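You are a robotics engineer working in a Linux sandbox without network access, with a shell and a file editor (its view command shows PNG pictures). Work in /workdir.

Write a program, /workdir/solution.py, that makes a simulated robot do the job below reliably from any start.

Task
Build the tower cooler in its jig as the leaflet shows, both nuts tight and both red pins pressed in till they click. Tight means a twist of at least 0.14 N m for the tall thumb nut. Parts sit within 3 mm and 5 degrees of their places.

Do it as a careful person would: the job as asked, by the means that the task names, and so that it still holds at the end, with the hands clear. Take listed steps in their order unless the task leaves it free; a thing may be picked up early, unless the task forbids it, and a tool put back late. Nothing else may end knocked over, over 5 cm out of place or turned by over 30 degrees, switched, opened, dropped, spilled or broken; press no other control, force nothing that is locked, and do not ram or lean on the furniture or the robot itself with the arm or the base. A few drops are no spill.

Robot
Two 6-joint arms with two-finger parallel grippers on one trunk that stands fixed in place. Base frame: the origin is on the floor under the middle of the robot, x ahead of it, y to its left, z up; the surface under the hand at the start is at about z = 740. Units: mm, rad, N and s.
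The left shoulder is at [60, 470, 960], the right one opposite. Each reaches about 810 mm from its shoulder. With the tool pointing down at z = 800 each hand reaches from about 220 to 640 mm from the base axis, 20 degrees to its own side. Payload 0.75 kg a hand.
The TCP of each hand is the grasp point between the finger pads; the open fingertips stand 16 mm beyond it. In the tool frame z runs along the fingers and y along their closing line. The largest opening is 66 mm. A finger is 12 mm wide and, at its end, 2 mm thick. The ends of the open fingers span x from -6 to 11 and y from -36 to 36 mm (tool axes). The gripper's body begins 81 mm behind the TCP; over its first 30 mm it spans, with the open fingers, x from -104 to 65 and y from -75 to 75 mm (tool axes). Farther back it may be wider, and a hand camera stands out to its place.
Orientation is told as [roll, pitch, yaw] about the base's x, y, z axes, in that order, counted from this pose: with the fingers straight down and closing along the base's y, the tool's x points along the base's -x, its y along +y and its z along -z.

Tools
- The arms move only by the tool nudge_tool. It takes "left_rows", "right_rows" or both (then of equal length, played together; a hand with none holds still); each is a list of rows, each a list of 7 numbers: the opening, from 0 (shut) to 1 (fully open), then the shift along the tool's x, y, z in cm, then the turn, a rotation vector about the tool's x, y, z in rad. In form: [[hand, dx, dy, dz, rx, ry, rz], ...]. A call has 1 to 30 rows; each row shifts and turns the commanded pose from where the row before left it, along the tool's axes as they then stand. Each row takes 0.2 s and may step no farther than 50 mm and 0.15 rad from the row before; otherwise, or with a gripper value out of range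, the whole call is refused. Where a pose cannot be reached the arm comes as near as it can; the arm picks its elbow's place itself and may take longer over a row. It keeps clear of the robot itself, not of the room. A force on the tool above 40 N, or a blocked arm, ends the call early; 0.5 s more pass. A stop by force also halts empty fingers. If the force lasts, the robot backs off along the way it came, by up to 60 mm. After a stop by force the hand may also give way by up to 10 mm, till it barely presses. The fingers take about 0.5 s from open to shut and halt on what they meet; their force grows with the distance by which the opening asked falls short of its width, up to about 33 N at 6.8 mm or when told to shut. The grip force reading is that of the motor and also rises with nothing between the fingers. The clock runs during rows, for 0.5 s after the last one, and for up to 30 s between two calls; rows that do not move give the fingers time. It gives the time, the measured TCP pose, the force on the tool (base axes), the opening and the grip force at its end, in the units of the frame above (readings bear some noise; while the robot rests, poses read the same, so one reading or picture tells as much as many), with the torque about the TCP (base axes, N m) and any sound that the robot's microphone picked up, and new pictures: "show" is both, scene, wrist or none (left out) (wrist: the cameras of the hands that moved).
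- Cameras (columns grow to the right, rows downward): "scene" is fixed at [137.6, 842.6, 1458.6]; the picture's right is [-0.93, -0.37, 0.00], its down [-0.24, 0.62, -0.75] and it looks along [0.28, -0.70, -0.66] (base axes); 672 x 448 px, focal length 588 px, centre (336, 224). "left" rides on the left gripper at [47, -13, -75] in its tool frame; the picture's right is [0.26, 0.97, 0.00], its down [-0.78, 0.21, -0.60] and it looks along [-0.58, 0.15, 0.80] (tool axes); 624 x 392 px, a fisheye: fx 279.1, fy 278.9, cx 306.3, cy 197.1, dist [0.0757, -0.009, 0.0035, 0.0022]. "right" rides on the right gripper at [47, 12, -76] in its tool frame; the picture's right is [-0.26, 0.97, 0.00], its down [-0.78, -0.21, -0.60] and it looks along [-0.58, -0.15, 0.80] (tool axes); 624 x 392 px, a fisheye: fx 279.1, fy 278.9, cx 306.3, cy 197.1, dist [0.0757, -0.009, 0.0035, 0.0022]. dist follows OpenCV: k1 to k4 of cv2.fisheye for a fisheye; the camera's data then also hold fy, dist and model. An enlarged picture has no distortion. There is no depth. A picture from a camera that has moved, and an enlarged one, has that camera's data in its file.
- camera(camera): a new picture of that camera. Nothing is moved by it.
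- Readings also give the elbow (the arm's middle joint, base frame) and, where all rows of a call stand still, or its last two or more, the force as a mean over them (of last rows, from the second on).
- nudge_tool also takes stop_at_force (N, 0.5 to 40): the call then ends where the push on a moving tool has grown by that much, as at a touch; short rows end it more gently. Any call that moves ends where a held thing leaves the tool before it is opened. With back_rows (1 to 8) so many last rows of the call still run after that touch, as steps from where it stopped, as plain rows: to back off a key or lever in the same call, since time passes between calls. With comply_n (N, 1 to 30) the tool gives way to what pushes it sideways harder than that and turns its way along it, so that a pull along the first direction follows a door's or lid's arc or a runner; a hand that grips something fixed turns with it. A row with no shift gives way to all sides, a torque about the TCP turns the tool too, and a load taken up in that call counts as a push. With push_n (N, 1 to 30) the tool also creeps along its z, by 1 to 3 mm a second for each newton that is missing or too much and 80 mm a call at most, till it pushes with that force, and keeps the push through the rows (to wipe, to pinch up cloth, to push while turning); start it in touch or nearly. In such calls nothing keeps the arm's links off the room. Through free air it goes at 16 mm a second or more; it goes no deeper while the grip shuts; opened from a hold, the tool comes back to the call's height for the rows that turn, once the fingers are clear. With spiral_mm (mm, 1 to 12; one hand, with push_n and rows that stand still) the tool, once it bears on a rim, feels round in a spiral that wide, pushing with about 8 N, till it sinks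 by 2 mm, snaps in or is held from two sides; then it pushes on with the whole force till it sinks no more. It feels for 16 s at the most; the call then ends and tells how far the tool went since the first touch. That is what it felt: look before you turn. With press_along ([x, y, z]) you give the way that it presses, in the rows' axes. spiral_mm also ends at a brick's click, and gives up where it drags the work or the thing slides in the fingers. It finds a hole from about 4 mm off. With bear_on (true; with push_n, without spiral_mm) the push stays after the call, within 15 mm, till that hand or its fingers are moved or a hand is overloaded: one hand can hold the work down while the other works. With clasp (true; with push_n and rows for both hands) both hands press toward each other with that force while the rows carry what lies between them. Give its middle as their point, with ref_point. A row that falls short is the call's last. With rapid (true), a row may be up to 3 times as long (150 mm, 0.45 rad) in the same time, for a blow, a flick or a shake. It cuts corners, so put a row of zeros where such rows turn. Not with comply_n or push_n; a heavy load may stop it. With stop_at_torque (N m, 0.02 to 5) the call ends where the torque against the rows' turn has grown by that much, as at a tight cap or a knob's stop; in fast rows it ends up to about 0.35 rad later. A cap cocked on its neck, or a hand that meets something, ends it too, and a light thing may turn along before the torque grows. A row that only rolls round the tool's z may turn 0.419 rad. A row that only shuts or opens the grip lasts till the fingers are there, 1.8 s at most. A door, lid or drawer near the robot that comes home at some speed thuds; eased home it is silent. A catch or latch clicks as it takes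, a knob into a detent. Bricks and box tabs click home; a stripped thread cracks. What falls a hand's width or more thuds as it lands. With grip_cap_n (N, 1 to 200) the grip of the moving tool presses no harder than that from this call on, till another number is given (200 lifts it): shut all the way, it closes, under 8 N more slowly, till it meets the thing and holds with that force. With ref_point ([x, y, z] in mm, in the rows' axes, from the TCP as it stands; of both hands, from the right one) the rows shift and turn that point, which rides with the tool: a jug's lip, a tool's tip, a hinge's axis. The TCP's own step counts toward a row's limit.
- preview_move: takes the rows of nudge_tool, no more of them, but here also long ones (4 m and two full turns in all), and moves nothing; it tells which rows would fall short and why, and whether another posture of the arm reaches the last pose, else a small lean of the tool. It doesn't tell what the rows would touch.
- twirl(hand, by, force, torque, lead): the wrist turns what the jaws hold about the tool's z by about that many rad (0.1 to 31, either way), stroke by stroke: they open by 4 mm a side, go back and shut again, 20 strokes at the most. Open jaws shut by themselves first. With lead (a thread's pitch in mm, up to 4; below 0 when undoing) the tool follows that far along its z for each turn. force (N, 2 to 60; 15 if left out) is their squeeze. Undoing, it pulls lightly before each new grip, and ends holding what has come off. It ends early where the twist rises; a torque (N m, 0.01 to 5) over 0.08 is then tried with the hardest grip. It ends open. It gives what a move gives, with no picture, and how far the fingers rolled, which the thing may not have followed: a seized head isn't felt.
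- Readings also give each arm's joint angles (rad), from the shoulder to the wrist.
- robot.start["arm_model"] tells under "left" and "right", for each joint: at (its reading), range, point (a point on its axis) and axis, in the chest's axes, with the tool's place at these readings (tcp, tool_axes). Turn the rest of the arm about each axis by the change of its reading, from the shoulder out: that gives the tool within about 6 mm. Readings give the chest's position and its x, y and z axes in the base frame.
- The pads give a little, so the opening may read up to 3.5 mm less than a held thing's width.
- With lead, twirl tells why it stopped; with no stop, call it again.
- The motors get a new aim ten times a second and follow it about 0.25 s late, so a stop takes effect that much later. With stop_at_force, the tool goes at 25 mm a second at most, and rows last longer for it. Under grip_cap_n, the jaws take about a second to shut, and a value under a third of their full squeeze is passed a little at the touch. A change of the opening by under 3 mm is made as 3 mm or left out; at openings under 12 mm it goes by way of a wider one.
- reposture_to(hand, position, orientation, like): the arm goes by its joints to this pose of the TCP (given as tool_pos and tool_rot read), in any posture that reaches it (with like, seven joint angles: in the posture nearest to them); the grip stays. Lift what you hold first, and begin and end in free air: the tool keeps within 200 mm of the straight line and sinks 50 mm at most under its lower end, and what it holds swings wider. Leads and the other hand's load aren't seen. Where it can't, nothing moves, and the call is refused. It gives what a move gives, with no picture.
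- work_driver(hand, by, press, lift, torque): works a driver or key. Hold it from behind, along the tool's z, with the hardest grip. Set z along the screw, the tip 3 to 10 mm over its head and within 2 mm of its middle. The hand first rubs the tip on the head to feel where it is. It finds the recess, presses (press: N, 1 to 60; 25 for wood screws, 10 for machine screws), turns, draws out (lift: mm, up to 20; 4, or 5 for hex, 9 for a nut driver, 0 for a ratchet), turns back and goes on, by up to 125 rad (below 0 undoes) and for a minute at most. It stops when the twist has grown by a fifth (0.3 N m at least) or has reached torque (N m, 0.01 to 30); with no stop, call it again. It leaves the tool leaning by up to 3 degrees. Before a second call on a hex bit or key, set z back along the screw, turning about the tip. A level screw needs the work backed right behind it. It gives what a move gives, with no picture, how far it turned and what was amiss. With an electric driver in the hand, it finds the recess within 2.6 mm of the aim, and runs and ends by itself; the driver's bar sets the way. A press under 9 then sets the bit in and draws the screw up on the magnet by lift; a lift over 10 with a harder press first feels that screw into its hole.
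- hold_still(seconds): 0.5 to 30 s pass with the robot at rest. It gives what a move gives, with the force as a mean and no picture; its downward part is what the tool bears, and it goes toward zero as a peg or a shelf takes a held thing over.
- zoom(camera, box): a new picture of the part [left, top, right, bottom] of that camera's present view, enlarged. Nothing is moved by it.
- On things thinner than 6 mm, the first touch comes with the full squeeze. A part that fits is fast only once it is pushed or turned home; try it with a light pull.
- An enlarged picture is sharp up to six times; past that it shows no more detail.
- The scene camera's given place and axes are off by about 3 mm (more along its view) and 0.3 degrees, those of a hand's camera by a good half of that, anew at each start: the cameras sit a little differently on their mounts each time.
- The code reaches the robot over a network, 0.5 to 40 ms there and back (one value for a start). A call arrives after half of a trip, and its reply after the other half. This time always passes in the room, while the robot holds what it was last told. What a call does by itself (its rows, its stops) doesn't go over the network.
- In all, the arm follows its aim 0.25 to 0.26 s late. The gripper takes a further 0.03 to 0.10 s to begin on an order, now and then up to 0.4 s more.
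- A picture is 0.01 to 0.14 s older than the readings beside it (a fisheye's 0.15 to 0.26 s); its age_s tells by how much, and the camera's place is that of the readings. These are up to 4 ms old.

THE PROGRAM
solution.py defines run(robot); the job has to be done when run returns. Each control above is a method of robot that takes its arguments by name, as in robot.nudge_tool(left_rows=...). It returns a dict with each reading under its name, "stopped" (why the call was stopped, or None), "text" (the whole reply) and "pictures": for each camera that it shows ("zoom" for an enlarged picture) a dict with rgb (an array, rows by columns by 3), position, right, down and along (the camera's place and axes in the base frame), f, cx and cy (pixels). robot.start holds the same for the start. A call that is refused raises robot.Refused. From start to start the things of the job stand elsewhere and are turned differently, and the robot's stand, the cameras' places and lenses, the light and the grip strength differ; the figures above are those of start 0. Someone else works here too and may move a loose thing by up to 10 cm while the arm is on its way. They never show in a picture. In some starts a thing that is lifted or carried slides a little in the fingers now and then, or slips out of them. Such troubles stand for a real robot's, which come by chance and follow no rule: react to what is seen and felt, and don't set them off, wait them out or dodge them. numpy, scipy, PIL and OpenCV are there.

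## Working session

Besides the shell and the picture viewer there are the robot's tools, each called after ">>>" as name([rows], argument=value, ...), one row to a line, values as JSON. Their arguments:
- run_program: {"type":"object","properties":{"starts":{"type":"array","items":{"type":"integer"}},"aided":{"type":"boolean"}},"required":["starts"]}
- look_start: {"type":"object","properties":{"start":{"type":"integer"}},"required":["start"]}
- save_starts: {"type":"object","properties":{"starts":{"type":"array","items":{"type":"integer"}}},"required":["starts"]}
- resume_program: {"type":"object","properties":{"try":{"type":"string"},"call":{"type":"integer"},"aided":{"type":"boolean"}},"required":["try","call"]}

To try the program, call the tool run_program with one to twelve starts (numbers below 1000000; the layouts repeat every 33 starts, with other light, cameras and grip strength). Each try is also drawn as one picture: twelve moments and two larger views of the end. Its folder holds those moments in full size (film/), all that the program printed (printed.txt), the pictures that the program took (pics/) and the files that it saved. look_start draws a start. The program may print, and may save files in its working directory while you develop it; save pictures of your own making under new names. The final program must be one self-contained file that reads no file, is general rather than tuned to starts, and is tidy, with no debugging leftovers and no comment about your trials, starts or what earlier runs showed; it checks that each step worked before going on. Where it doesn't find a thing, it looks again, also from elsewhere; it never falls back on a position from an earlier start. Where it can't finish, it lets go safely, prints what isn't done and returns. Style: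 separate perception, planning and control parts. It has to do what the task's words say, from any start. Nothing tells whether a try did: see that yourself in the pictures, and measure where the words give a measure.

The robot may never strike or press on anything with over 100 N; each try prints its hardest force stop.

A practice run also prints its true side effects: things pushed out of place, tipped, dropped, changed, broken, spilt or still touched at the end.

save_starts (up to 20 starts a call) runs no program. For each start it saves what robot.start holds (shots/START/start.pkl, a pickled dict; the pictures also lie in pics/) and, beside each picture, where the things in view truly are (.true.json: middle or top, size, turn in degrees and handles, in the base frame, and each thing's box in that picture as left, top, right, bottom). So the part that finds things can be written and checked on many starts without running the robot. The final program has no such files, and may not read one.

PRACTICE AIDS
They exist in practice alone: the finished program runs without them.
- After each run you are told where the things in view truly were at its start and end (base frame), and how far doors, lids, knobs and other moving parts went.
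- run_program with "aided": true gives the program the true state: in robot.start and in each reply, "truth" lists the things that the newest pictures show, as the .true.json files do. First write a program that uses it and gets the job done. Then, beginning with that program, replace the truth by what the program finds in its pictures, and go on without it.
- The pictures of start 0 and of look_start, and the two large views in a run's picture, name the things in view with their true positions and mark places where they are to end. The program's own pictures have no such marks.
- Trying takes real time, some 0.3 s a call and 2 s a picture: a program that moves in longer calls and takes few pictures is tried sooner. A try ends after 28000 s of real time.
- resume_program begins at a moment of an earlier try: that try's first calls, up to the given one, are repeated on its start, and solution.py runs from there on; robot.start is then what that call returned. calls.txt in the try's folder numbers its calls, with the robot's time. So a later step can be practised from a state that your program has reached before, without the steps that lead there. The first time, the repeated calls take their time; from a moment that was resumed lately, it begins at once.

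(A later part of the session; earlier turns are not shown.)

View /workdir/v/leaf.png

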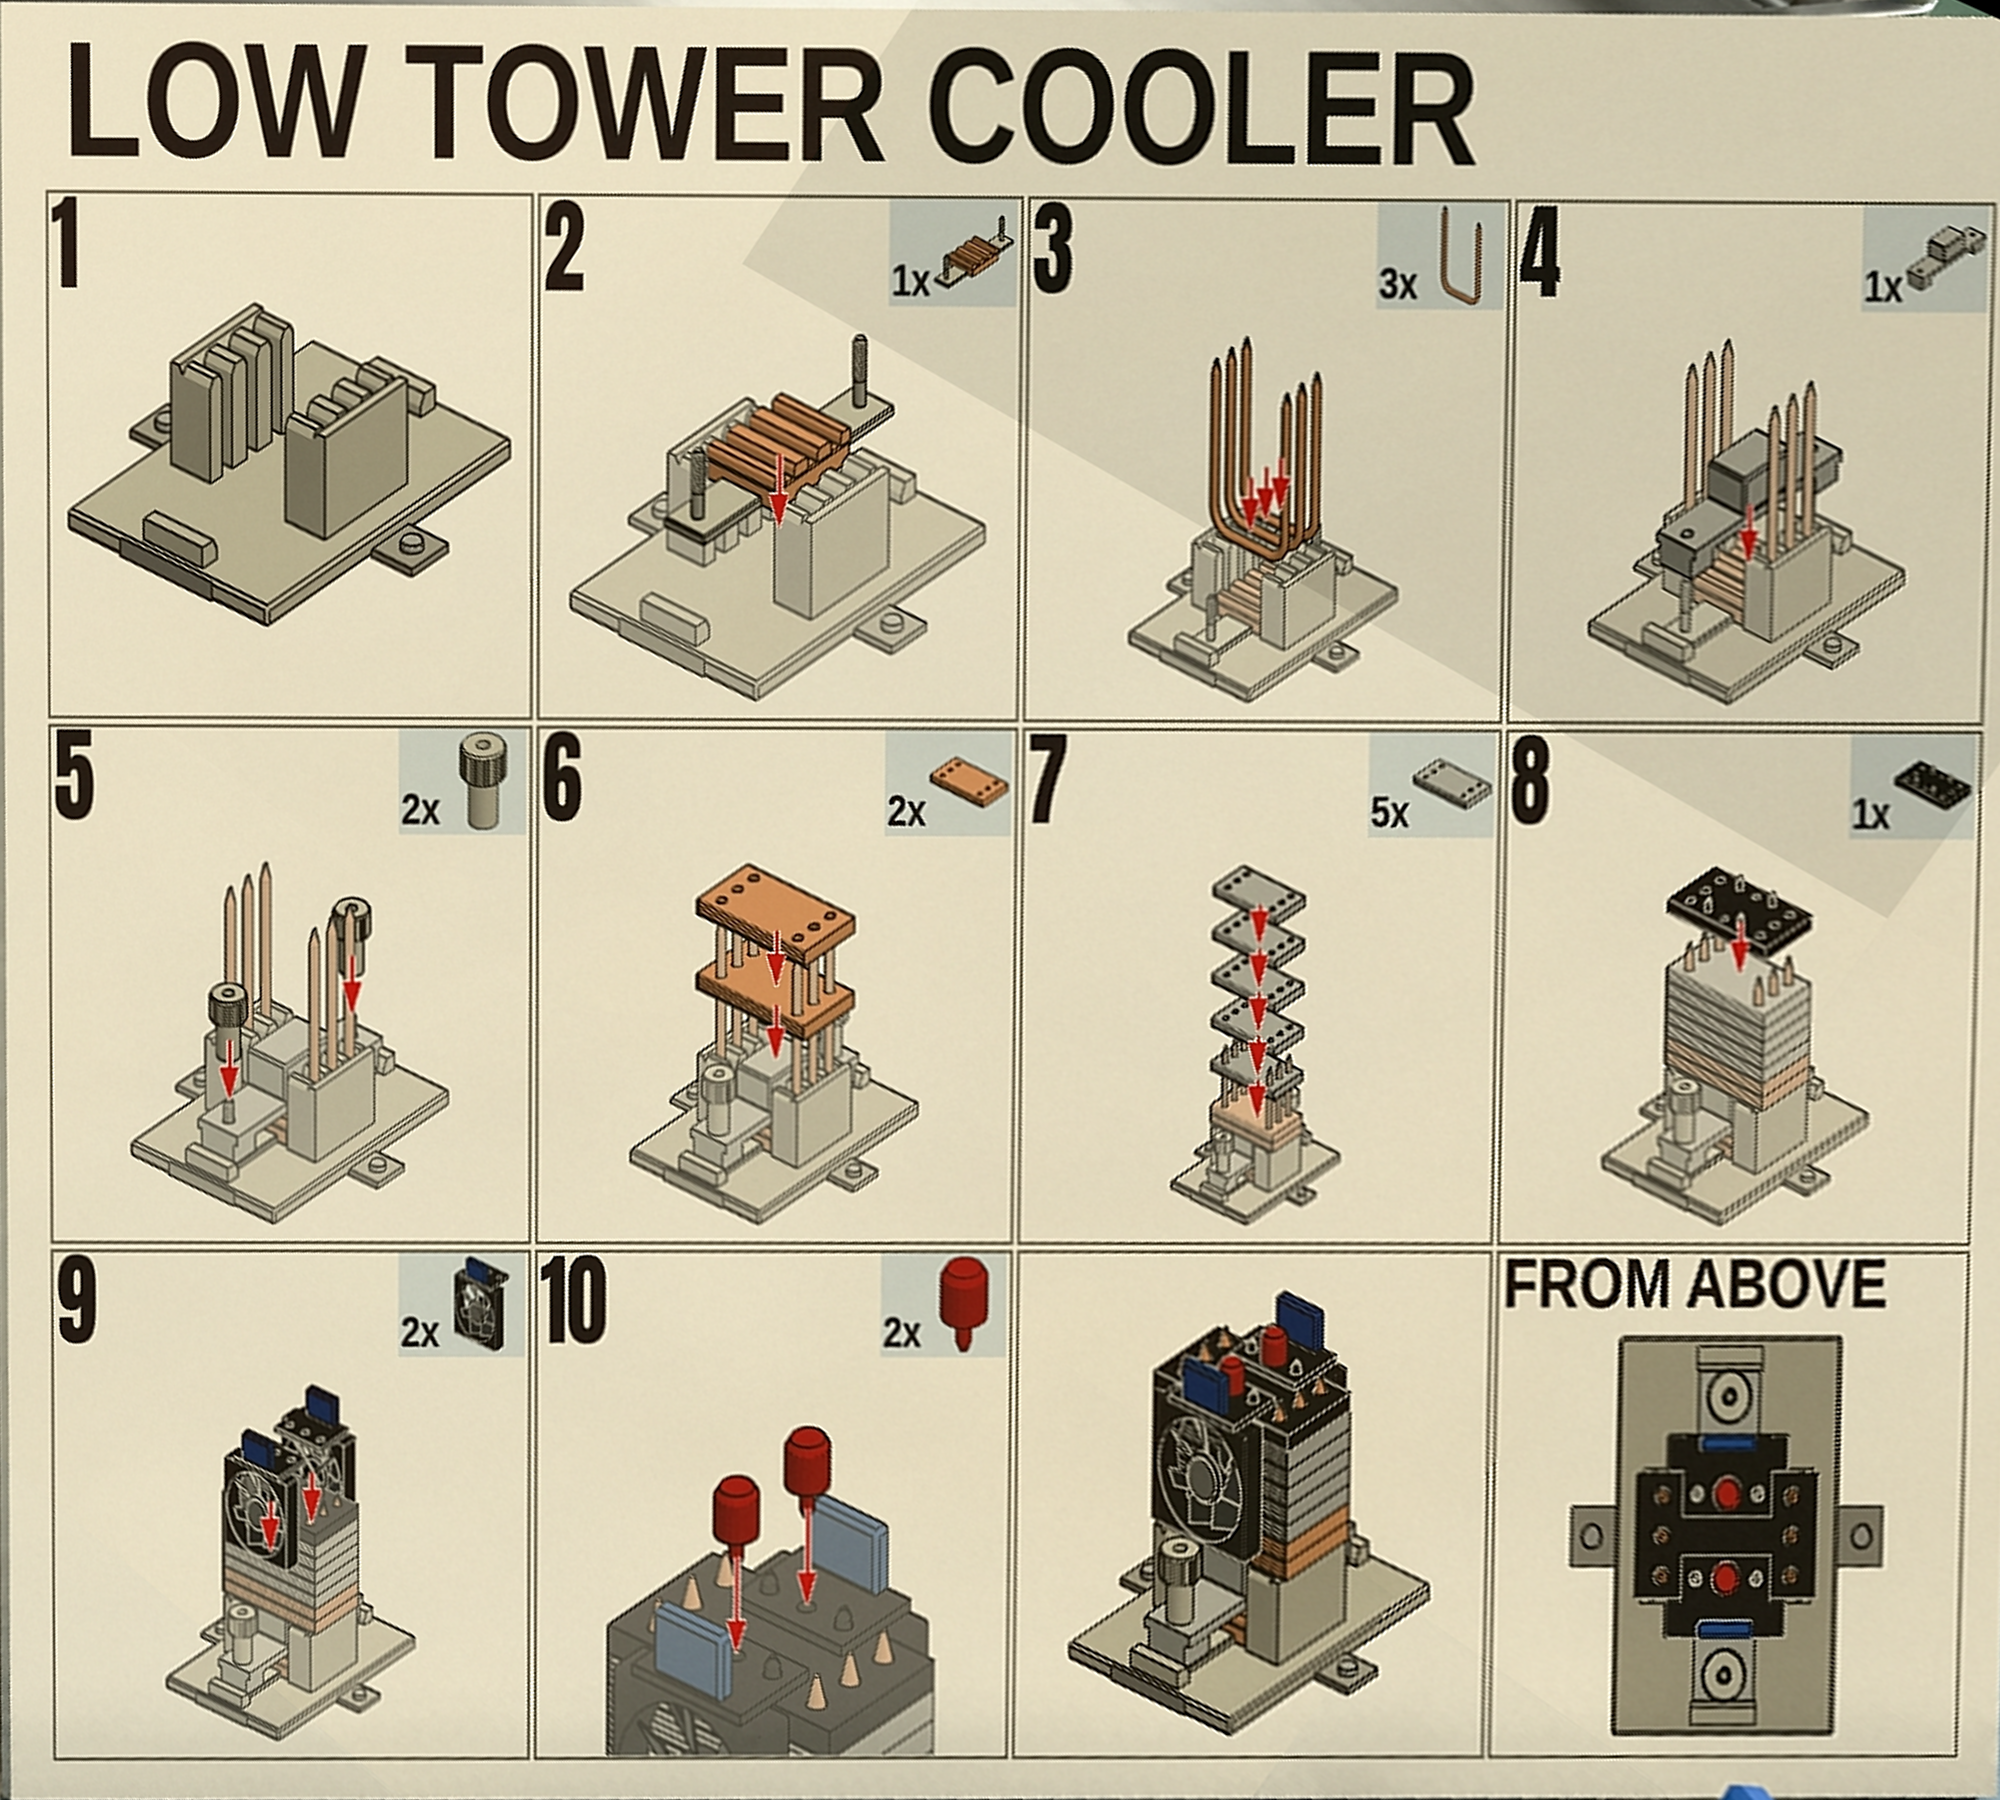

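View /workdir/v/parts.png

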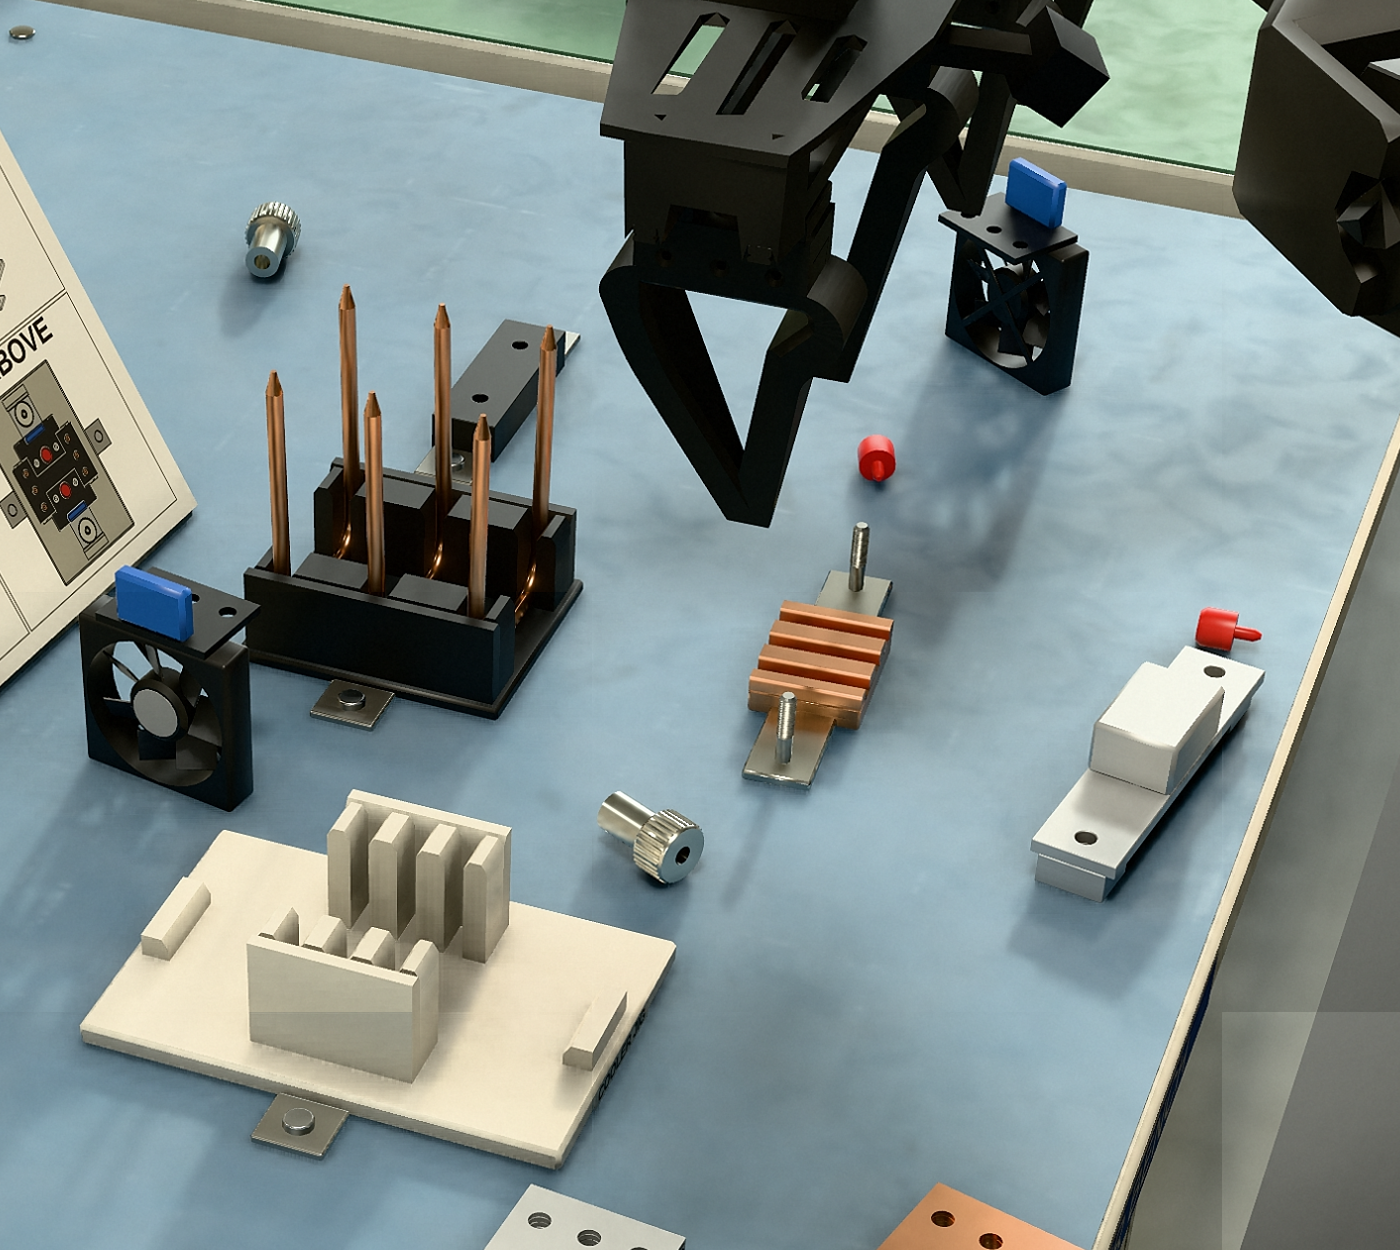

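```bash
cd /workdir; cat > dev/mont.py <<'EOF'
import pickle, numpy as np, cv2, json
ims=[]
for s in range(20):
    d=pickle.load(open(f'shots/{s}/start.pkl','rb'))
    im=d['pictures']['scene']['rgb'][...,::-1].copy()
    cv2.putText(im,str(s),(5,25),0,1,(0,255,255),2)
    ims.append(im)
    p=d['pictures']['scene']
    print(s,p['position'],p['along'],p['f'],d['left_tool_pos'],d['right_tool_pos'],d['chest position'],d['chest axes'][0], d['pictures']['left']['f'])
for k in range(0,20,6):
    g=(ims[k:k+6]+[ims[0]*0]*6)[:6]
    cv2.imwrite(f'v/m{k}.png',np.vstack([np.hstack(g[:3]),np.hstack(g[3:])]))
import collections
T=collections.defaultdict(list)
for s in range(20):
    seen={}
    for c in ('scene','left','right'):
        for t in json.load(open(f'shots/{s}/pics/000_{c}.true.json'))['things']:
            seen[(t['name'],tuple(t['centre']))]=t
    for t in seen.values(): T[t['name']].append((s,t))
for n,l in T.items():
    a=np.array([t['centre'] for s,t in l])
    print(n,len(l),a.min(0),a.max(0),set(tuple(t['size']) for s,t in l),set(t['tilt'] for s,t in l))
    if 'fin' not in n: print('   ',[(s,*map(int,t['centre'][:2]),int(t['yaw'])) for s,t in l])
EOF
python3 dev/mont.py
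```

```text
0 [ 137.6  842.6 1458.6] [ 0.2765 -0.6965 -0.6621] 587.6 [324.9, 141.3, 1037.9] [332.7, -121.2, 988.9] [0.1, -0.0, 960.0] [1.0, -0.0002, 0.0] 279.1
1 [ 100.7 -919.3 1463.3] [ 0.3208  0.6987 -0.6394] 579.5 [286.2, 46.8, 1056.9] [397.4, -260.6, 1056.4] [0.1, -0.1, 960.1] [1.0, -0.0002, 0.0] 279.1
2 [   8.8 -848.  1938.7] [ 0.3173  0.5139 -0.797 ] 615.4 [353.8, 4.5, 966.2] [334.9, -317.5, 1044.8] [-0.1, -0.2, 960.0] [1.0, 0.0, 0.0] 279.1
3 [ 224.2  851.8 1498.9] [ 0.1562 -0.7099 -0.6867] 436.4 [347.0, 234.3, 1077.4] [347.8, -65.8, 967.5] [0.0, 0.1, 960.0] [1.0, 0.0, 0.0] 279.1
4 [-300.9 -667.7 1945.1] [ 0.5594  0.3873 -0.7328] 615.4 [270.0, 107.4, 1075.7] [358.2, -216.2, 1058.7] [-0.0, -0.2, 960.0] [1.0, -0.0002, 0.0] 279.1
5 [ 232.1 -746.7 1613.8] [ 0.1426  0.5941 -0.7916] 482.9 [285.2, 51.7, 1052.9] [352.5, -224.4, 1046.4] [-0.0, -0.0, 960.1] [1.0, -0.0002, 0.0] 279.1
6 [  -2.5 1291.7 2035.7] [ 0.2181 -0.6898 -0.6903] 615.4 [322.7, 145.5, 1023.2] [328.2, -132.3, 1002.7] [-0.1, -0.1, 960.1] [1.0, -0.0002, 0.0] 279.1
7 [ 187.5 -789.6 1527.9] [ 0.2865  0.6234 -0.7275] 502.6 [399.9, 122.6, 967.6] [320.1, -151.6, 1015.2] [-0.1, 0.0, 960.0] [1.0, 0.0, 0.0] 279.1
8 [  102.1 -1222.2  1626.9] [ 0.2452  0.7697 -0.5895] 615.4 [284.7, 54.2, 1052.8] [390.4, -309.7, 1034.1] [-0.1, 0.0, 959.8] [1.0, -0.0002, 0.0] 279.1
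9 [  12.5 -877.2 1435.3] [ 0.3706  0.7377 -0.5643] 540.6 [351.3, 43.0, 967.3] [356.1, -219.9, 1041.3] [0.1, 0.1, 960.1] [1.0, -0.0002, 0.0] 279.1
10 [   95.9 -1121.6  1649.1] [ 0.2184  0.773  -0.5957] 615.4 [349.2, 60.1, 1014.5] [431.6, -312.7, 1005.4] [0.0, 0.0, 960.0] [1.0, 0.0, 0.0] 279.1
11 [ 266.4 -872.2 1425.3] [ 0.1471  0.738  -0.6586] 497.1 [351.1, 45.0, 999.5] [396.1, -353.2, 1054.8] [0.2, -0.1, 960.2] [1.0, 0.0, 0.0] 279.1
12 [ -326.4 -1415.6  1823.2] [ 0.3609  0.7585 -0.5425] 615.4 [347.6, 64.7, 967.6] [424.6, -307.0, 1059.0] [-0.0, 0.2, 960.1] [1.0, -0.0002, 0.0] 279.1
13 [  72.6 -951.1 1858.5] [ 0.2955  0.6335 -0.7151] 615.4 [278.8, 79.7, 1090.6] [312.5, -167.2, 1071.2] [0.0, 0.0, 960.0] [1.0, -0.0002, 0.0] 279.1
14 [-236.2  717.4 2317.9] [ 0.3218 -0.4365 -0.8402] 615.4 [354.0, 15.0, 965.7] [369.0, -399.8, 1083.3] [-0.2, -0.2, 959.9] [1.0, -0.0002, 0.0] 279.1
15 [-270.1  795.7 2320.6] [ 0.321  -0.4514 -0.8326] 615.4 [349.4, 58.6, 1024.9] [353.6, -223.9, 1065.9] [0.0, 0.0, 960.0] [1.0, 0.0, 0.0] 279.1
16 [ 105.   451.4 1722.5] [ 0.2996 -0.3888 -0.8712] 573.9 [376.3, 182.9, 996.3] [320.1, -151.9, 1052.2] [0.1, 0.1, 960.0] [1.0, -0.0002, 0.0] 279.1
17 [  47.5 1110.1 1766.2] [ 0.2472 -0.6487 -0.7198] 615.4 [317.5, 157.6, 1073.3] [330.4, -126.5, 1000.1] [-0.0, 0.0, 960.0] [1.0, -0.0002, 0.0] 279.1
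18 [ 100.2  804.1 1477.2] [ 0.4262 -0.5885 -0.687 ] 480.7 [277.2, 87.1, 1079.8] [310.4, -170.9, 1069.3] [-0.1, 0.1, 960.0] [1.0, -0.0002, 0.0] 279.1
19 [-455.9  985.2 2148.1] [ 0.4122 -0.5375 -0.7356] 615.4 [344.4, 81.2, 967.4] [300.9, -186.6, 1081.8] [0.0, 0.0, 960.1] [1.0, -0.0002, 0.0] 279.1
grooved base 20 [ 270. -436.  755.] [448.  44. 755.] {(40.0, 132.0, 31.0)} {0}
    [(0, 383, -172, -176), (1, 289, -195, -3), (2, 338, -171, -3), (3, 270, -287, -168), (4, 296, -24, -116), (5, 349, -86, 50), (6, 311, 44, 101), (7, 341, -130, -88), (8, 428, -306, 55), (9, 297, -179, -60), (10, 335, -121, -169), (11, 299, -153, 47), (12, 337, -151, 117), (13, 325, -121, 33), (14, 380, -436, 78), (15, 379, -293, -73), (16, 377, -148, -25), (17, 448, -198, 113), (18, 352, -131, 69), (19, 310, -160, 67)]
u-shaped heat pipe 60 [ 443. -350.  799.] [617. -50. 799.] {(72.0, 6.0, 109.0)} {1}
    [(0, 493, -150, -90), (0, 531, -150, -90), (0, 567, -150, -90), (1, 493, -300, -90), (1, 531, -300, -90), (1, 567, -300, -90), (2, 493, -250, -90), (2, 531, -250, -90), (2, 567, -250, -90), (3, 443, -100, -90), (3, 481, -100, -90), (3, 517, -100, -90), (4, 493, -300, -90), (4, 531, -300, -90), (4, 567, -300, -90), (5, 493, -200, -90), (5, 531, -200, -90), (5, 567, -200, -90), (6, 493, -200, -90), (6, 531, -200, -90), (6, 567, -200, -90), (7, 443, -200, -90), (7, 481, -200, -90), (7, 517, -200, -90), (8, 543, -350, -90), (8, 581, -350, -90), (8, 617, -350, -90), (9, 443, -250, -90), (9, 481, -250, -90), (9, 517, -250, -90), (10, 493, -200, -90), (10, 531, -200, -90), (10, 567, -200, -90), (11, 493, -250, -90), (11, 531, -250, -90), (11, 567, -250, -90), (12, 443, -200, -90), (12, 481, -200, -90), (12, 517, -200, -90), (13, 493, -200, -90), (13, 531, -200, -90), (13, 567, -200, -90), (14, 493, -300, -90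), (14, 531, -300, -90), (14, 567, -300, -90), (15, 493, -250, -90), (15, 531, -250, -90), (15, 567, -250, -90), (16, 543, -200, -90), (16, 581, -200, -90), (16, 617, -200, -90), (17, 493, -50, -90), (17, 531, -50, -90), (17, 567, -50, -90), (18, 493, -150, -90), (18, 531, -150, -90), (18, 567, -150, -90), (19, 443, -200, -90), (19, 481, -200, -90), (19, 517, -200, -90)]
clamp bridge 20 [ 258. -453.  758.] [693.  19. 758.] {(30.0, 132.0, 36.0)} {0}
    [(0, 261, -152, -10), (1, 315, -365, 145), (2, 390, -284, -89), (3, 285, -149, -76), (4, 442, -453, 10), (5, 312, -321, 6), (6, 348, -139, -108), (7, 304, -193, -83), (8, 322, -191, -180), (9, 404, -391, 52), (10, 413, -287, 165), (11, 324, -289, -95), (12, 293, -235, -88), (13, 693, -408, 103), (14, 400, -326, -110), (15, 258, -411, 162), (16, 406, 19, -3), (17, 329, 4, -46), (18, 631, -80, 4), (19, 296, -304, -5)]
copper fin pack 40 [ 238. -117.  744.] [677. 494. 744.] {(90.0, 50.0, 9.0)} {0}
aluminium fin pack 100 [ 233. -167.  744.] [720. 577. 744.] {(90.0, 50.0, 9.0)} {0}
top cover 20 [261.  83. 748.] [687. 470. 748.] {(90.0, 50.0, 16.0)} {0}
    [(0, 553, 376, -88), (1, 593, 351, -63), (2, 599, 92, -35), (3, 650, 309, -166), (4, 666, 289, -36), (5, 425, 132, 171), (6, 545, 83, -19), (7, 535, 195, 103), (8, 625, 110, 101), (9, 482, 193, 78), (10, 616, 385, 77), (11, 591, 175, -83), (12, 687, 275, 105), (13, 609, 278, 15), (14, 560, 103, -72), (15, 482, 420, 153), (16, 407, 360, -179), (17, 463, 304, 156), (18, 664, 470, -5), (19, 261, 423, 29)]
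clip-on fan 40 [ 251. -598.  781.] [752.  36. 781.] {(60.0, 33.0, 82.0)} {0}
    [(0, 383, -408, -33), (0, 571, -43, 170), (1, 466, -579, 67), (1, 695, -503, -107), (2, 430, -360, -5), (2, 752, -409, 141), (3, 570, -186, -29), (3, 251, 36, -76), (4, 373, -275, -39), (4, 683, -487, -165), (5, 487, -115, -112), (5, 606, -384, 136), (6, 583, -376, 70), (6, 457, -504, -144), (7, 363, -493, 65), (7, 673, -373, -29), (8, 385, -416, 3), (8, 396, -598, 47), (9, 663, -456, -141), (9, 580, -442, -107), (10, 317, -481, 70), (10, 625, -303, -37), (11, 359, -366, -133), (11, 713, -383, -81), (12, 335, -527, 110), (12, 252, -322, 45), (13, 332, -331, -119), (13, 445, -219, -73), (14, 647, -465, 113), (14, 623, -292, -11), (15, 387, -506, -163), (15, 298, -127, -106), (16, 459, -280, 115), (16, 475, -376, -47), (17, 412, -94, 2), (17, 402, -357, -130), (18, 383, -234, 3), (18, 726, -313, 36), (19, 369, -511, 133), (19, 431, -405, -155)]
tall thumb nut 20 [ 232. -521.  751.] [573.  40. 751.] {(22.0, 22.0, 33.0)} {90}
    [(0, 406, -51, -26), (1, 403, -221, -96), (2, 317, -433, -31), (3, 312, 40, -119), (4, 372, -401, -131), (5, 504, -521, -137), (6, 406, -372, 110), (7, 427, -332, 121), (8, 475, -29, -126), (9, 232, -8, 87), (10, 319, -225, -25), (11, 391, -475, -137), (12, 324, -369, 107), (13, 241, -304, 19), (14, 415, -181, 132), (15, 489, -398, 41), (16, 361, -511, -17), (17, 322, -335, 82), (18, 573, -30, 21), (19, 238, -379, -167)]
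```

View /workdir/v/m0.png

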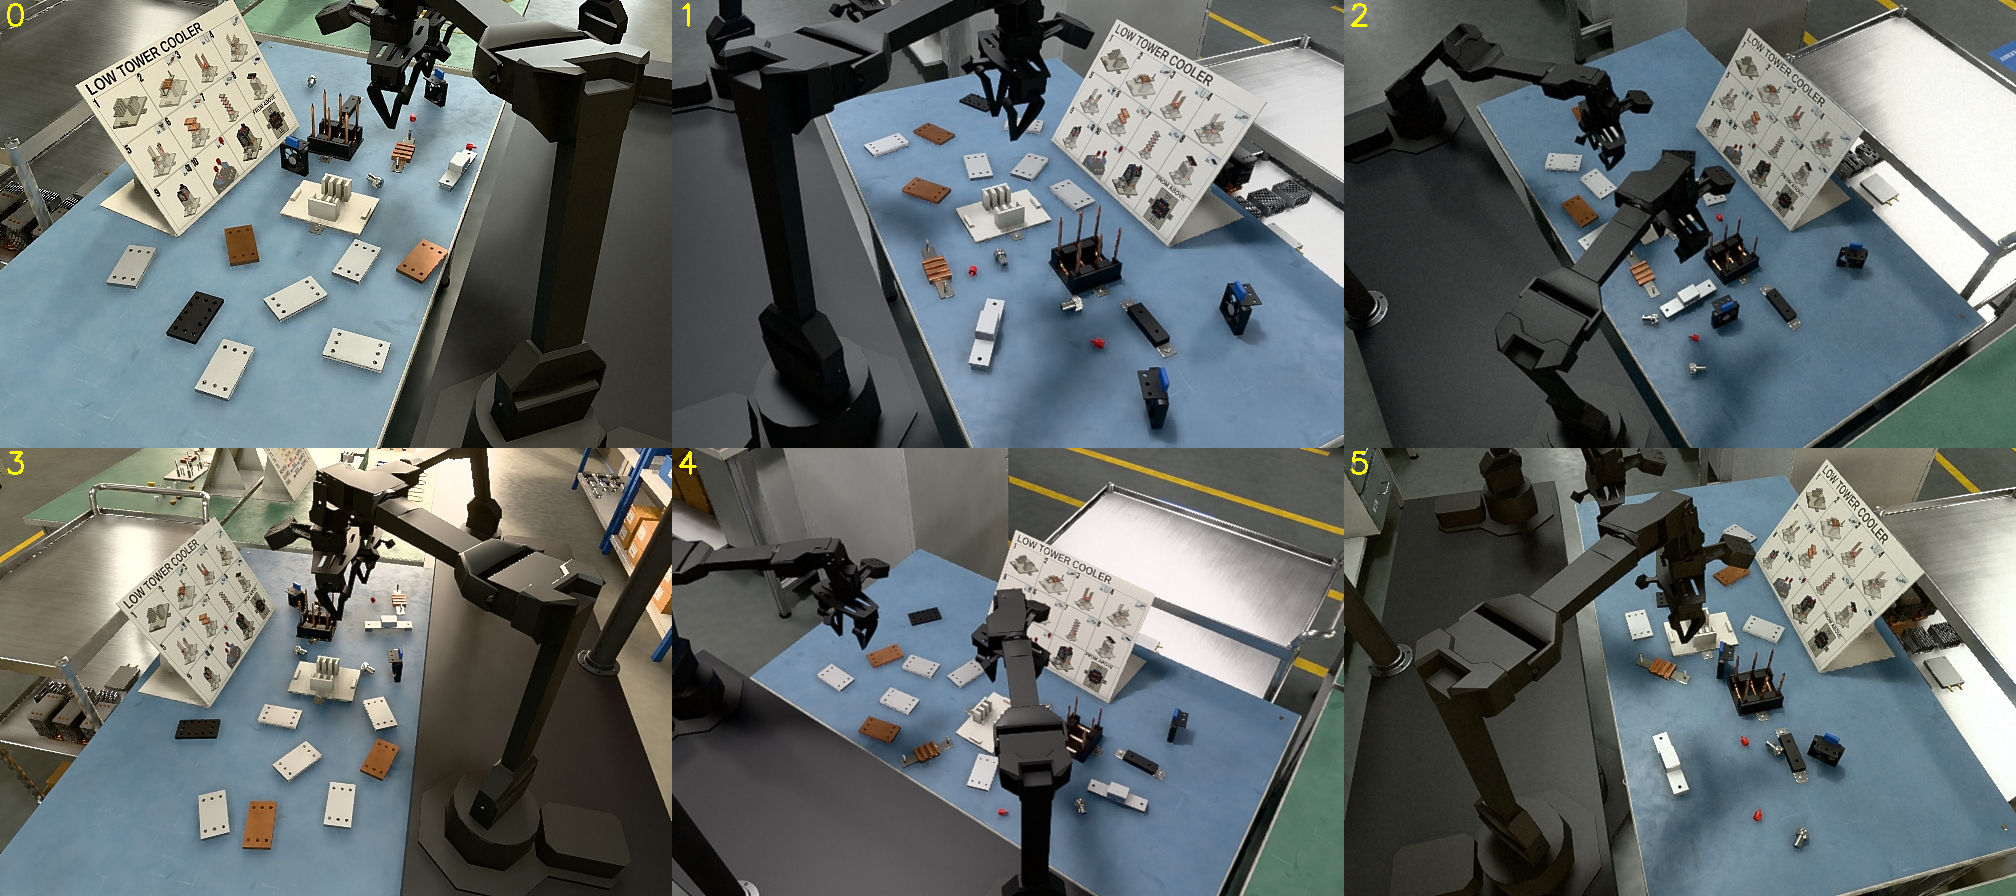

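View /workdir/v/m6.png

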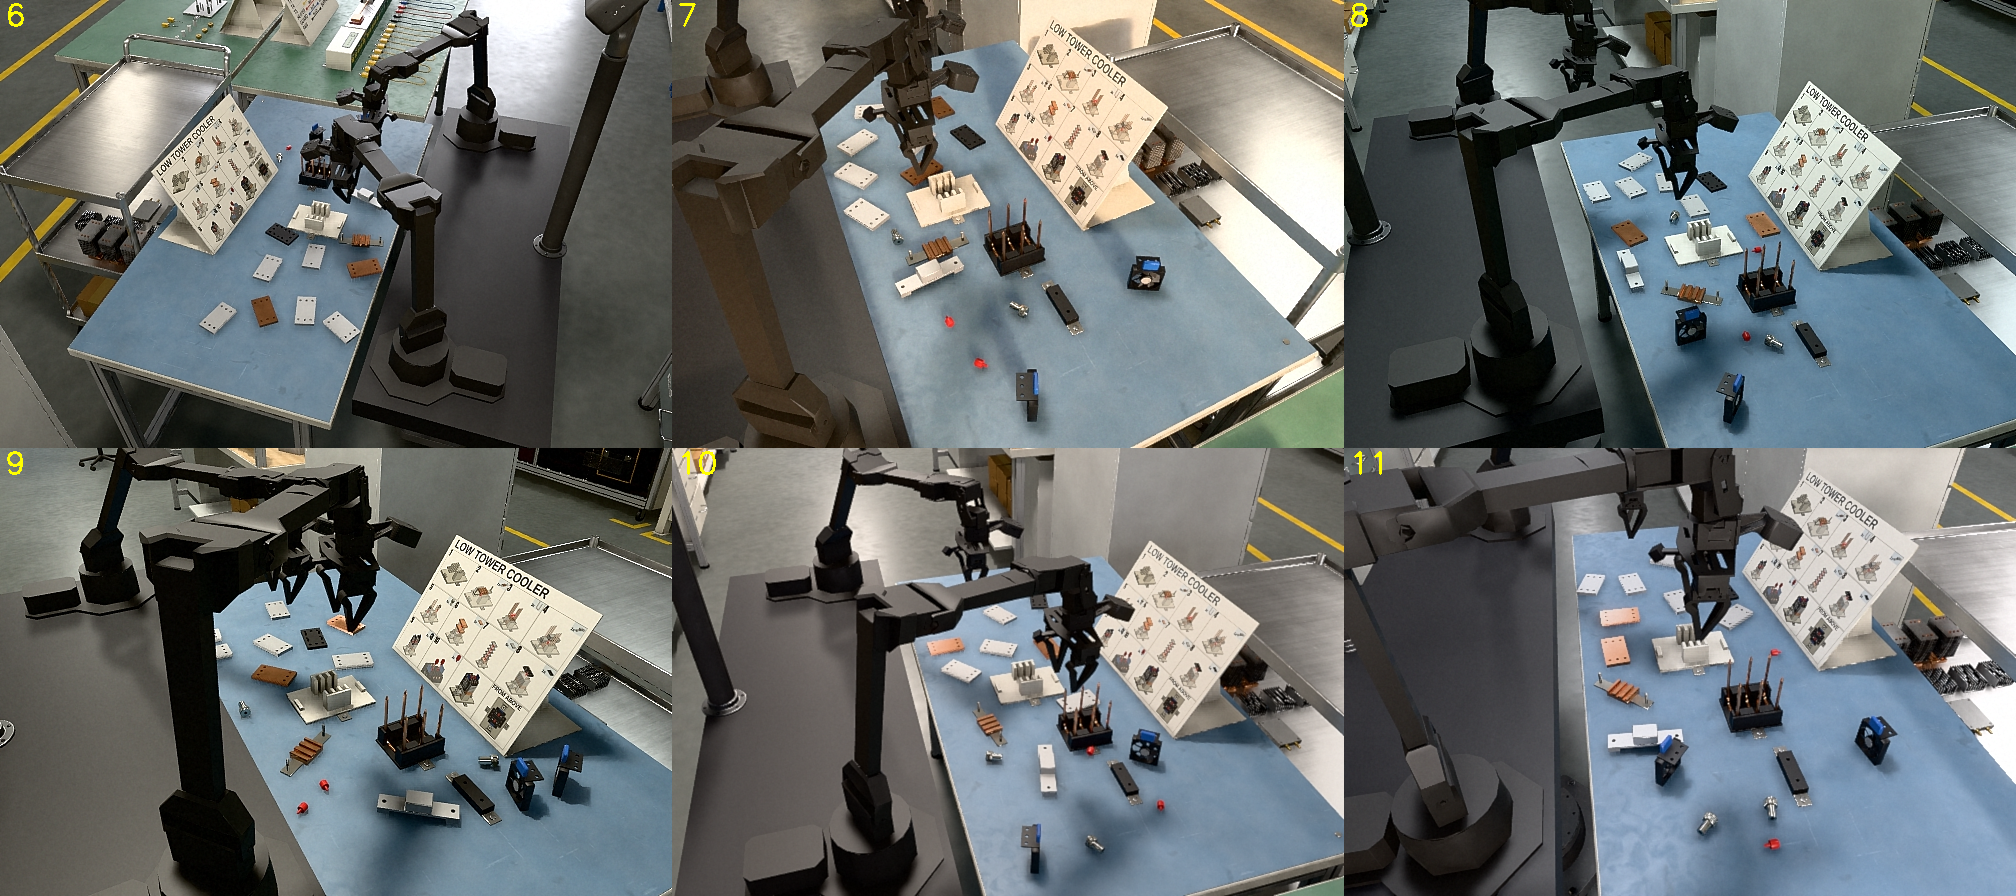

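```bash
cd /workdir; cat > solution.py <<'EOF'
import numpy as np, pickle, time, os
from scipy.spatial.transform import Rotation as Rot
R0=np.diag([-1.,1,-1])
def pose(r,h):
    return np.array(r[h+'_tool_pos']), Rot.from_euler('xyz',r[h+'_tool_rot']).as_matrix()@R0
def run(robot):
    print(os.getcwd(), os.cpu_count())
    def show(r,tag,h='right'):
        print(tag, round(time.time()-t0,2), r['t'], r[h+'_tool_pos'], r[h+'_tool_rot'], r[h+'_force'], r[h+'_torque'], r[h+'_joint angles'], r[h+'_width'], r['stopped'])
    t0=time.time()
    show(robot.start,'s')
    r=robot.nudge_tool(right_rows=[[1,0,0,0,0,0,0]]); show(r,'zero'); print(r['text']); print(r.keys())
    r=robot.hold_still(seconds=1); show(r,'hold')
    for i in range(3):
        r=robot.nudge_tool(right_rows=[[1,0,0,0,0,0,0]]); show(r,'zero')
    r=robot.nudge_tool(right_rows=[[1,0,3,0,0,0,0]]*-1+[[1,0,-3,0,0,0,0]]*5); show(r,'y-150')
    r=robot.hold_still(seconds=1); show(r,'hold')
    for ax in (1,2,3):
      for sg in (1,-1):
        for i in range(8):
            row=[1,0,0,0,0,0,0]; row[ax]=0.1*sg
            r=robot.nudge_tool(right_rows=[row]); show(r,f'ax{ax} {sg}')
    r=robot.nudge_tool(right_rows=[[0.5,0,0,0,0,0,0]]*3,show='wrist'); show(r,'half')
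    r=robot.nudge_tool(right_rows=[[0,0,0,0,0,0,0]]*3,show='wrist'); show(r,'shut')
    r=robot.zoom(camera='right',box=[200,120,412,272]); show(r,'zoom') if 'right_tool_pos' in r else print(r.keys(),time.time()-t0)
    print({k:v for k,v in r['pictures']['zoom'].items() if k!='rgb'},r['text'])
    r=robot.zoom(camera='right',box=[0,0,624,392]); print(time.time()-t0,{k:v for k,v in r['pictures']['zoom'].items() if k!='rgb'},r['text'])
    r=robot.zoom(camera='right',box=[400,0,624,150]); print(time.time()-t0,{k:v for k,v in r['pictures']['zoom'].items() if k!='rgb'},r['text'])
    r=robot.camera(camera='right'); print(time.time()-t0,r.keys(),{k:v for k,v in r['pictures']['right'].items() if k!='rgb'},r['text'])
    r=robot.preview_move(right_rows=[[1,0,0,5,0,0,0],[1,-50,0,0,0,0,0]]); print(r)
    r=robot.reposture_to(hand='right',position=[400,-300,950],orientation=[0,0,1.57]); show(r,'rep'); print(r['text'])
    r=robot.nudge_tool(right_rows=[[1,0,0,0,0,0,0]]*30); show(r,'zero30')
    r=robot.twirl(hand='right',by=3.0); show(r,'twirl'); print(r['text'])
EOF
```

```text
(no output)
```

>>> run_program(starts=[0])

```text
start 0: the program ran to its end; ended at 59 s after 65 calls; force stops 0; side effects: none; picture: runs/004_start0/film.png
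truly, at the start (base frame, mm): grooved base middle [383.0, -172.0, 755.0], turned -176.0 degrees; u-shaped heat pipe middle [493.0, -150.0, 799.0], turned -90.0 degrees; u-shaped heat pipe middle [531.0, -150.0, 799.0], turned -90.0 degrees; u-shaped heat pipe middle [567.0, -150.0, 799.0], turned -90.0 degrees; clamp bridge middle [261.0, -152.0, 758.0], turned -10.0 degrees; copper fin pack middle [566.0, 206.0, 744.0], turned 126.0 degrees; copper fin pack middle [259.0, 125.0, 744.0], turned 76.0 degrees; aluminium fin pack middle [462.0, 443.0, 744.0], turned -86.0 degrees; aluminium fin pack middle [363.0, 168.0, 744.0], turned -95.0 degrees; aluminium fin pack middle [299.0, 341.0, 744.0], turned -177.0 degrees; aluminium fin pack middle [425.0, 283.0, 744.0], turned 57.0 degrees; aluminium fin pack middle [712.0, 322.0, 744.0], turned 103.0 degrees; top cover middle [553.0, 376.0, 748.0], turned -88.0 degrees; clip-on fan middle [383.0, -408.0, 781.0], turned -33.0 degrees; clip-on fan middle [571.0, -43.0, 781.0], turned 170.0 degrees; tall thumb nut middle [406.0, -51.0, 751.0], turned -26.0 degrees
truly, at the end (base frame, mm): grooved base middle [383.0, -172.0, 755.0], turned -176.0 degrees; u-shaped heat pipe middle [493.0, -150.0, 799.0], turned -90.0 degrees; u-shaped heat pipe middle [531.0, -150.0, 799.0], turned -90.0 degrees; u-shaped heat pipe middle [567.0, -150.0, 799.0], turned -90.0 degrees; clamp bridge middle [261.0, -152.0, 758.0], turned -10.0 degrees; copper fin pack middle [566.0, 206.0, 744.0], turned 126.0 degrees; copper fin pack middle [259.0, 125.0, 744.0], turned 76.0 degrees; aluminium fin pack middle [462.0, 443.0, 744.0], turned -86.0 degrees; aluminium fin pack middle [363.0, 168.0, 744.0], turned -95.0 degrees; aluminium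 fin pack middle [299.0, 341.0, 744.0], turned -177.0 degrees; aluminium fin pack middle [425.0, 283.0, 744.0], turned 57.0 degrees; aluminium fin pack middle [712.0, 322.0, 744.0], turned 103.0 degrees; top cover middle [553.0, 376.0, 748.0], turned -88.0 degrees; clip-on fan middle [383.0, -408.0, 781.0], turned -33.0 degrees; clip-on fan middle [571.0, -43.0, 781.0], turned 170.0 degrees; tall thumb nut middle [406.0, -51.0, 751.0], turned -26.0 degrees
 'f': 279.1, 'cx': 306.3, 'cy': 197.1, 'fy': 278.9, 'dist': array([ 0.0757, -0.009 ,  0.0035,  0.0022]), 'model': 'fisheye', 'age_s': 0.159} taken
{'stopped': None, 'text': 'right hand would fall short: row 2 (row 2: the arm is stretched; short by 232.0 mm and 0.0 rad; no clear posture reaches the last pose from here)', 'right hand would fall short': 'row 2 (row 2: the arm is stretched; short by 232.0 mm and 0.0 rad; no clear posture reaches the last pose from here)', 'pictures': {}}
rep 41.66 47.1 [395.8, -300.7, 946.8] [0.01, 0.007, 1.568] [-3.3, -1.6, -0.1] [0.03, 0.11, -0.03] [0.468, 0.127, 0.0, 1.796, -0.002, 1.23, -1.101] 0.0 None
t: 47.1
left_tool_pos: [324.7, 141.4, 1038.0]
left_tool_rot: [0.014, 0.007, -0.002]
left_force: [0.3, 0.2, -0.3]
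left_torque: [-0.01, -0.02, -0.02]
left_width: 66.0
left_grasp_force: 0.2
left_joint angles: [0.894, 0.225, 0.0, 1.349, -0.003, 1.583, 0.892]
left_elbow: [138.1, 372.0, 1239.0]
right_tool_pos: [395.8, -300.7, 946.8]
right_tool_rot: [0.01, 0.007, 1.568]
right_force: [-3.3, -1.6, -0.1]
right_torque: [0.03, 0.11, -0.03]
right_width: 0.0
right_grasp_force: 26.1
right_joint angles: [0.468, 0.127, 0.0, 1.796, -0.002, 1.23, -1.101]
right_elbow: [146.9, -425.9, 1250.0]
chest position: [0.1, -0.0, 960.0]
chest axes: [[1.0, 0.0, 0.0], [0.0, 1.0, 0.0], [0.0, 0.0, 1.0]]
zero30 44.92 54.0 [397.4, -300.4, 945.7] [0.009, 0.005, 1.569] [-1.7, -0.4, 0.1] [0.01, 0.05, -0.02] [0.466, 0.133, 0.0, 1.792, -0.002, 1.229, -1.103] 66.0 None
twirl 48.15 59.1 [397.8, -300.3, 945.8] [0.009, 0.007, 1.569] [-0.1, 0.8, 1.1] [0.0, 0.08, -0.02] [0.466, 0.133, 0.0, 1.791, -0.002, 1.229, -1.103] 0.0 the jaws are shut, and hold nothing
t: 59.1
left_tool_pos: [324.7, 141.5, 1038.0]
left_tool_rot: [0.014, 0.007, -0.002]
left_force: [0.7, -0.5, -0.5]
left_mean force: [-0.22, -0.08, 0.05]
left_torque: [-0.03, -0.04, 0.0]
left_width: 66.0
left_grasp_force: 0.0
left_joint angles: [0.894, 0.225, 0.0, 1.349, -0.003, 1.583, 0.892]
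left_elbow: [138.1, 372.0, 1239.0]
right_tool_pos: [397.8, -300.3, 945.8]
right_tool_rot: [0.009, 0.007, 1.569]
right_force: [-0.1, 0.8, 1.1]
right_mean force: [-0.8, -0.47, 0.65]
right_torque: [0.0, 0.08, -0.02]
right_width: 0.0
right_grasp_force: 19.2
right_joint angles: [0.466, 0.133, 0.0, 1.791, -0.002, 1.229, -1.103]
right_elbow: [148.1, -426.1, 1249.0]
chest position: [0.1, -0.0, 960.0]
chest axes: [[1.0, 0.0, 0.0], [0.0, 1.0, 0.0], [0.0, 0.0, 1.0]]
fingers rolled: 0.0
strokes: 0
stopped: the jaws are shut, and hold nothing
```

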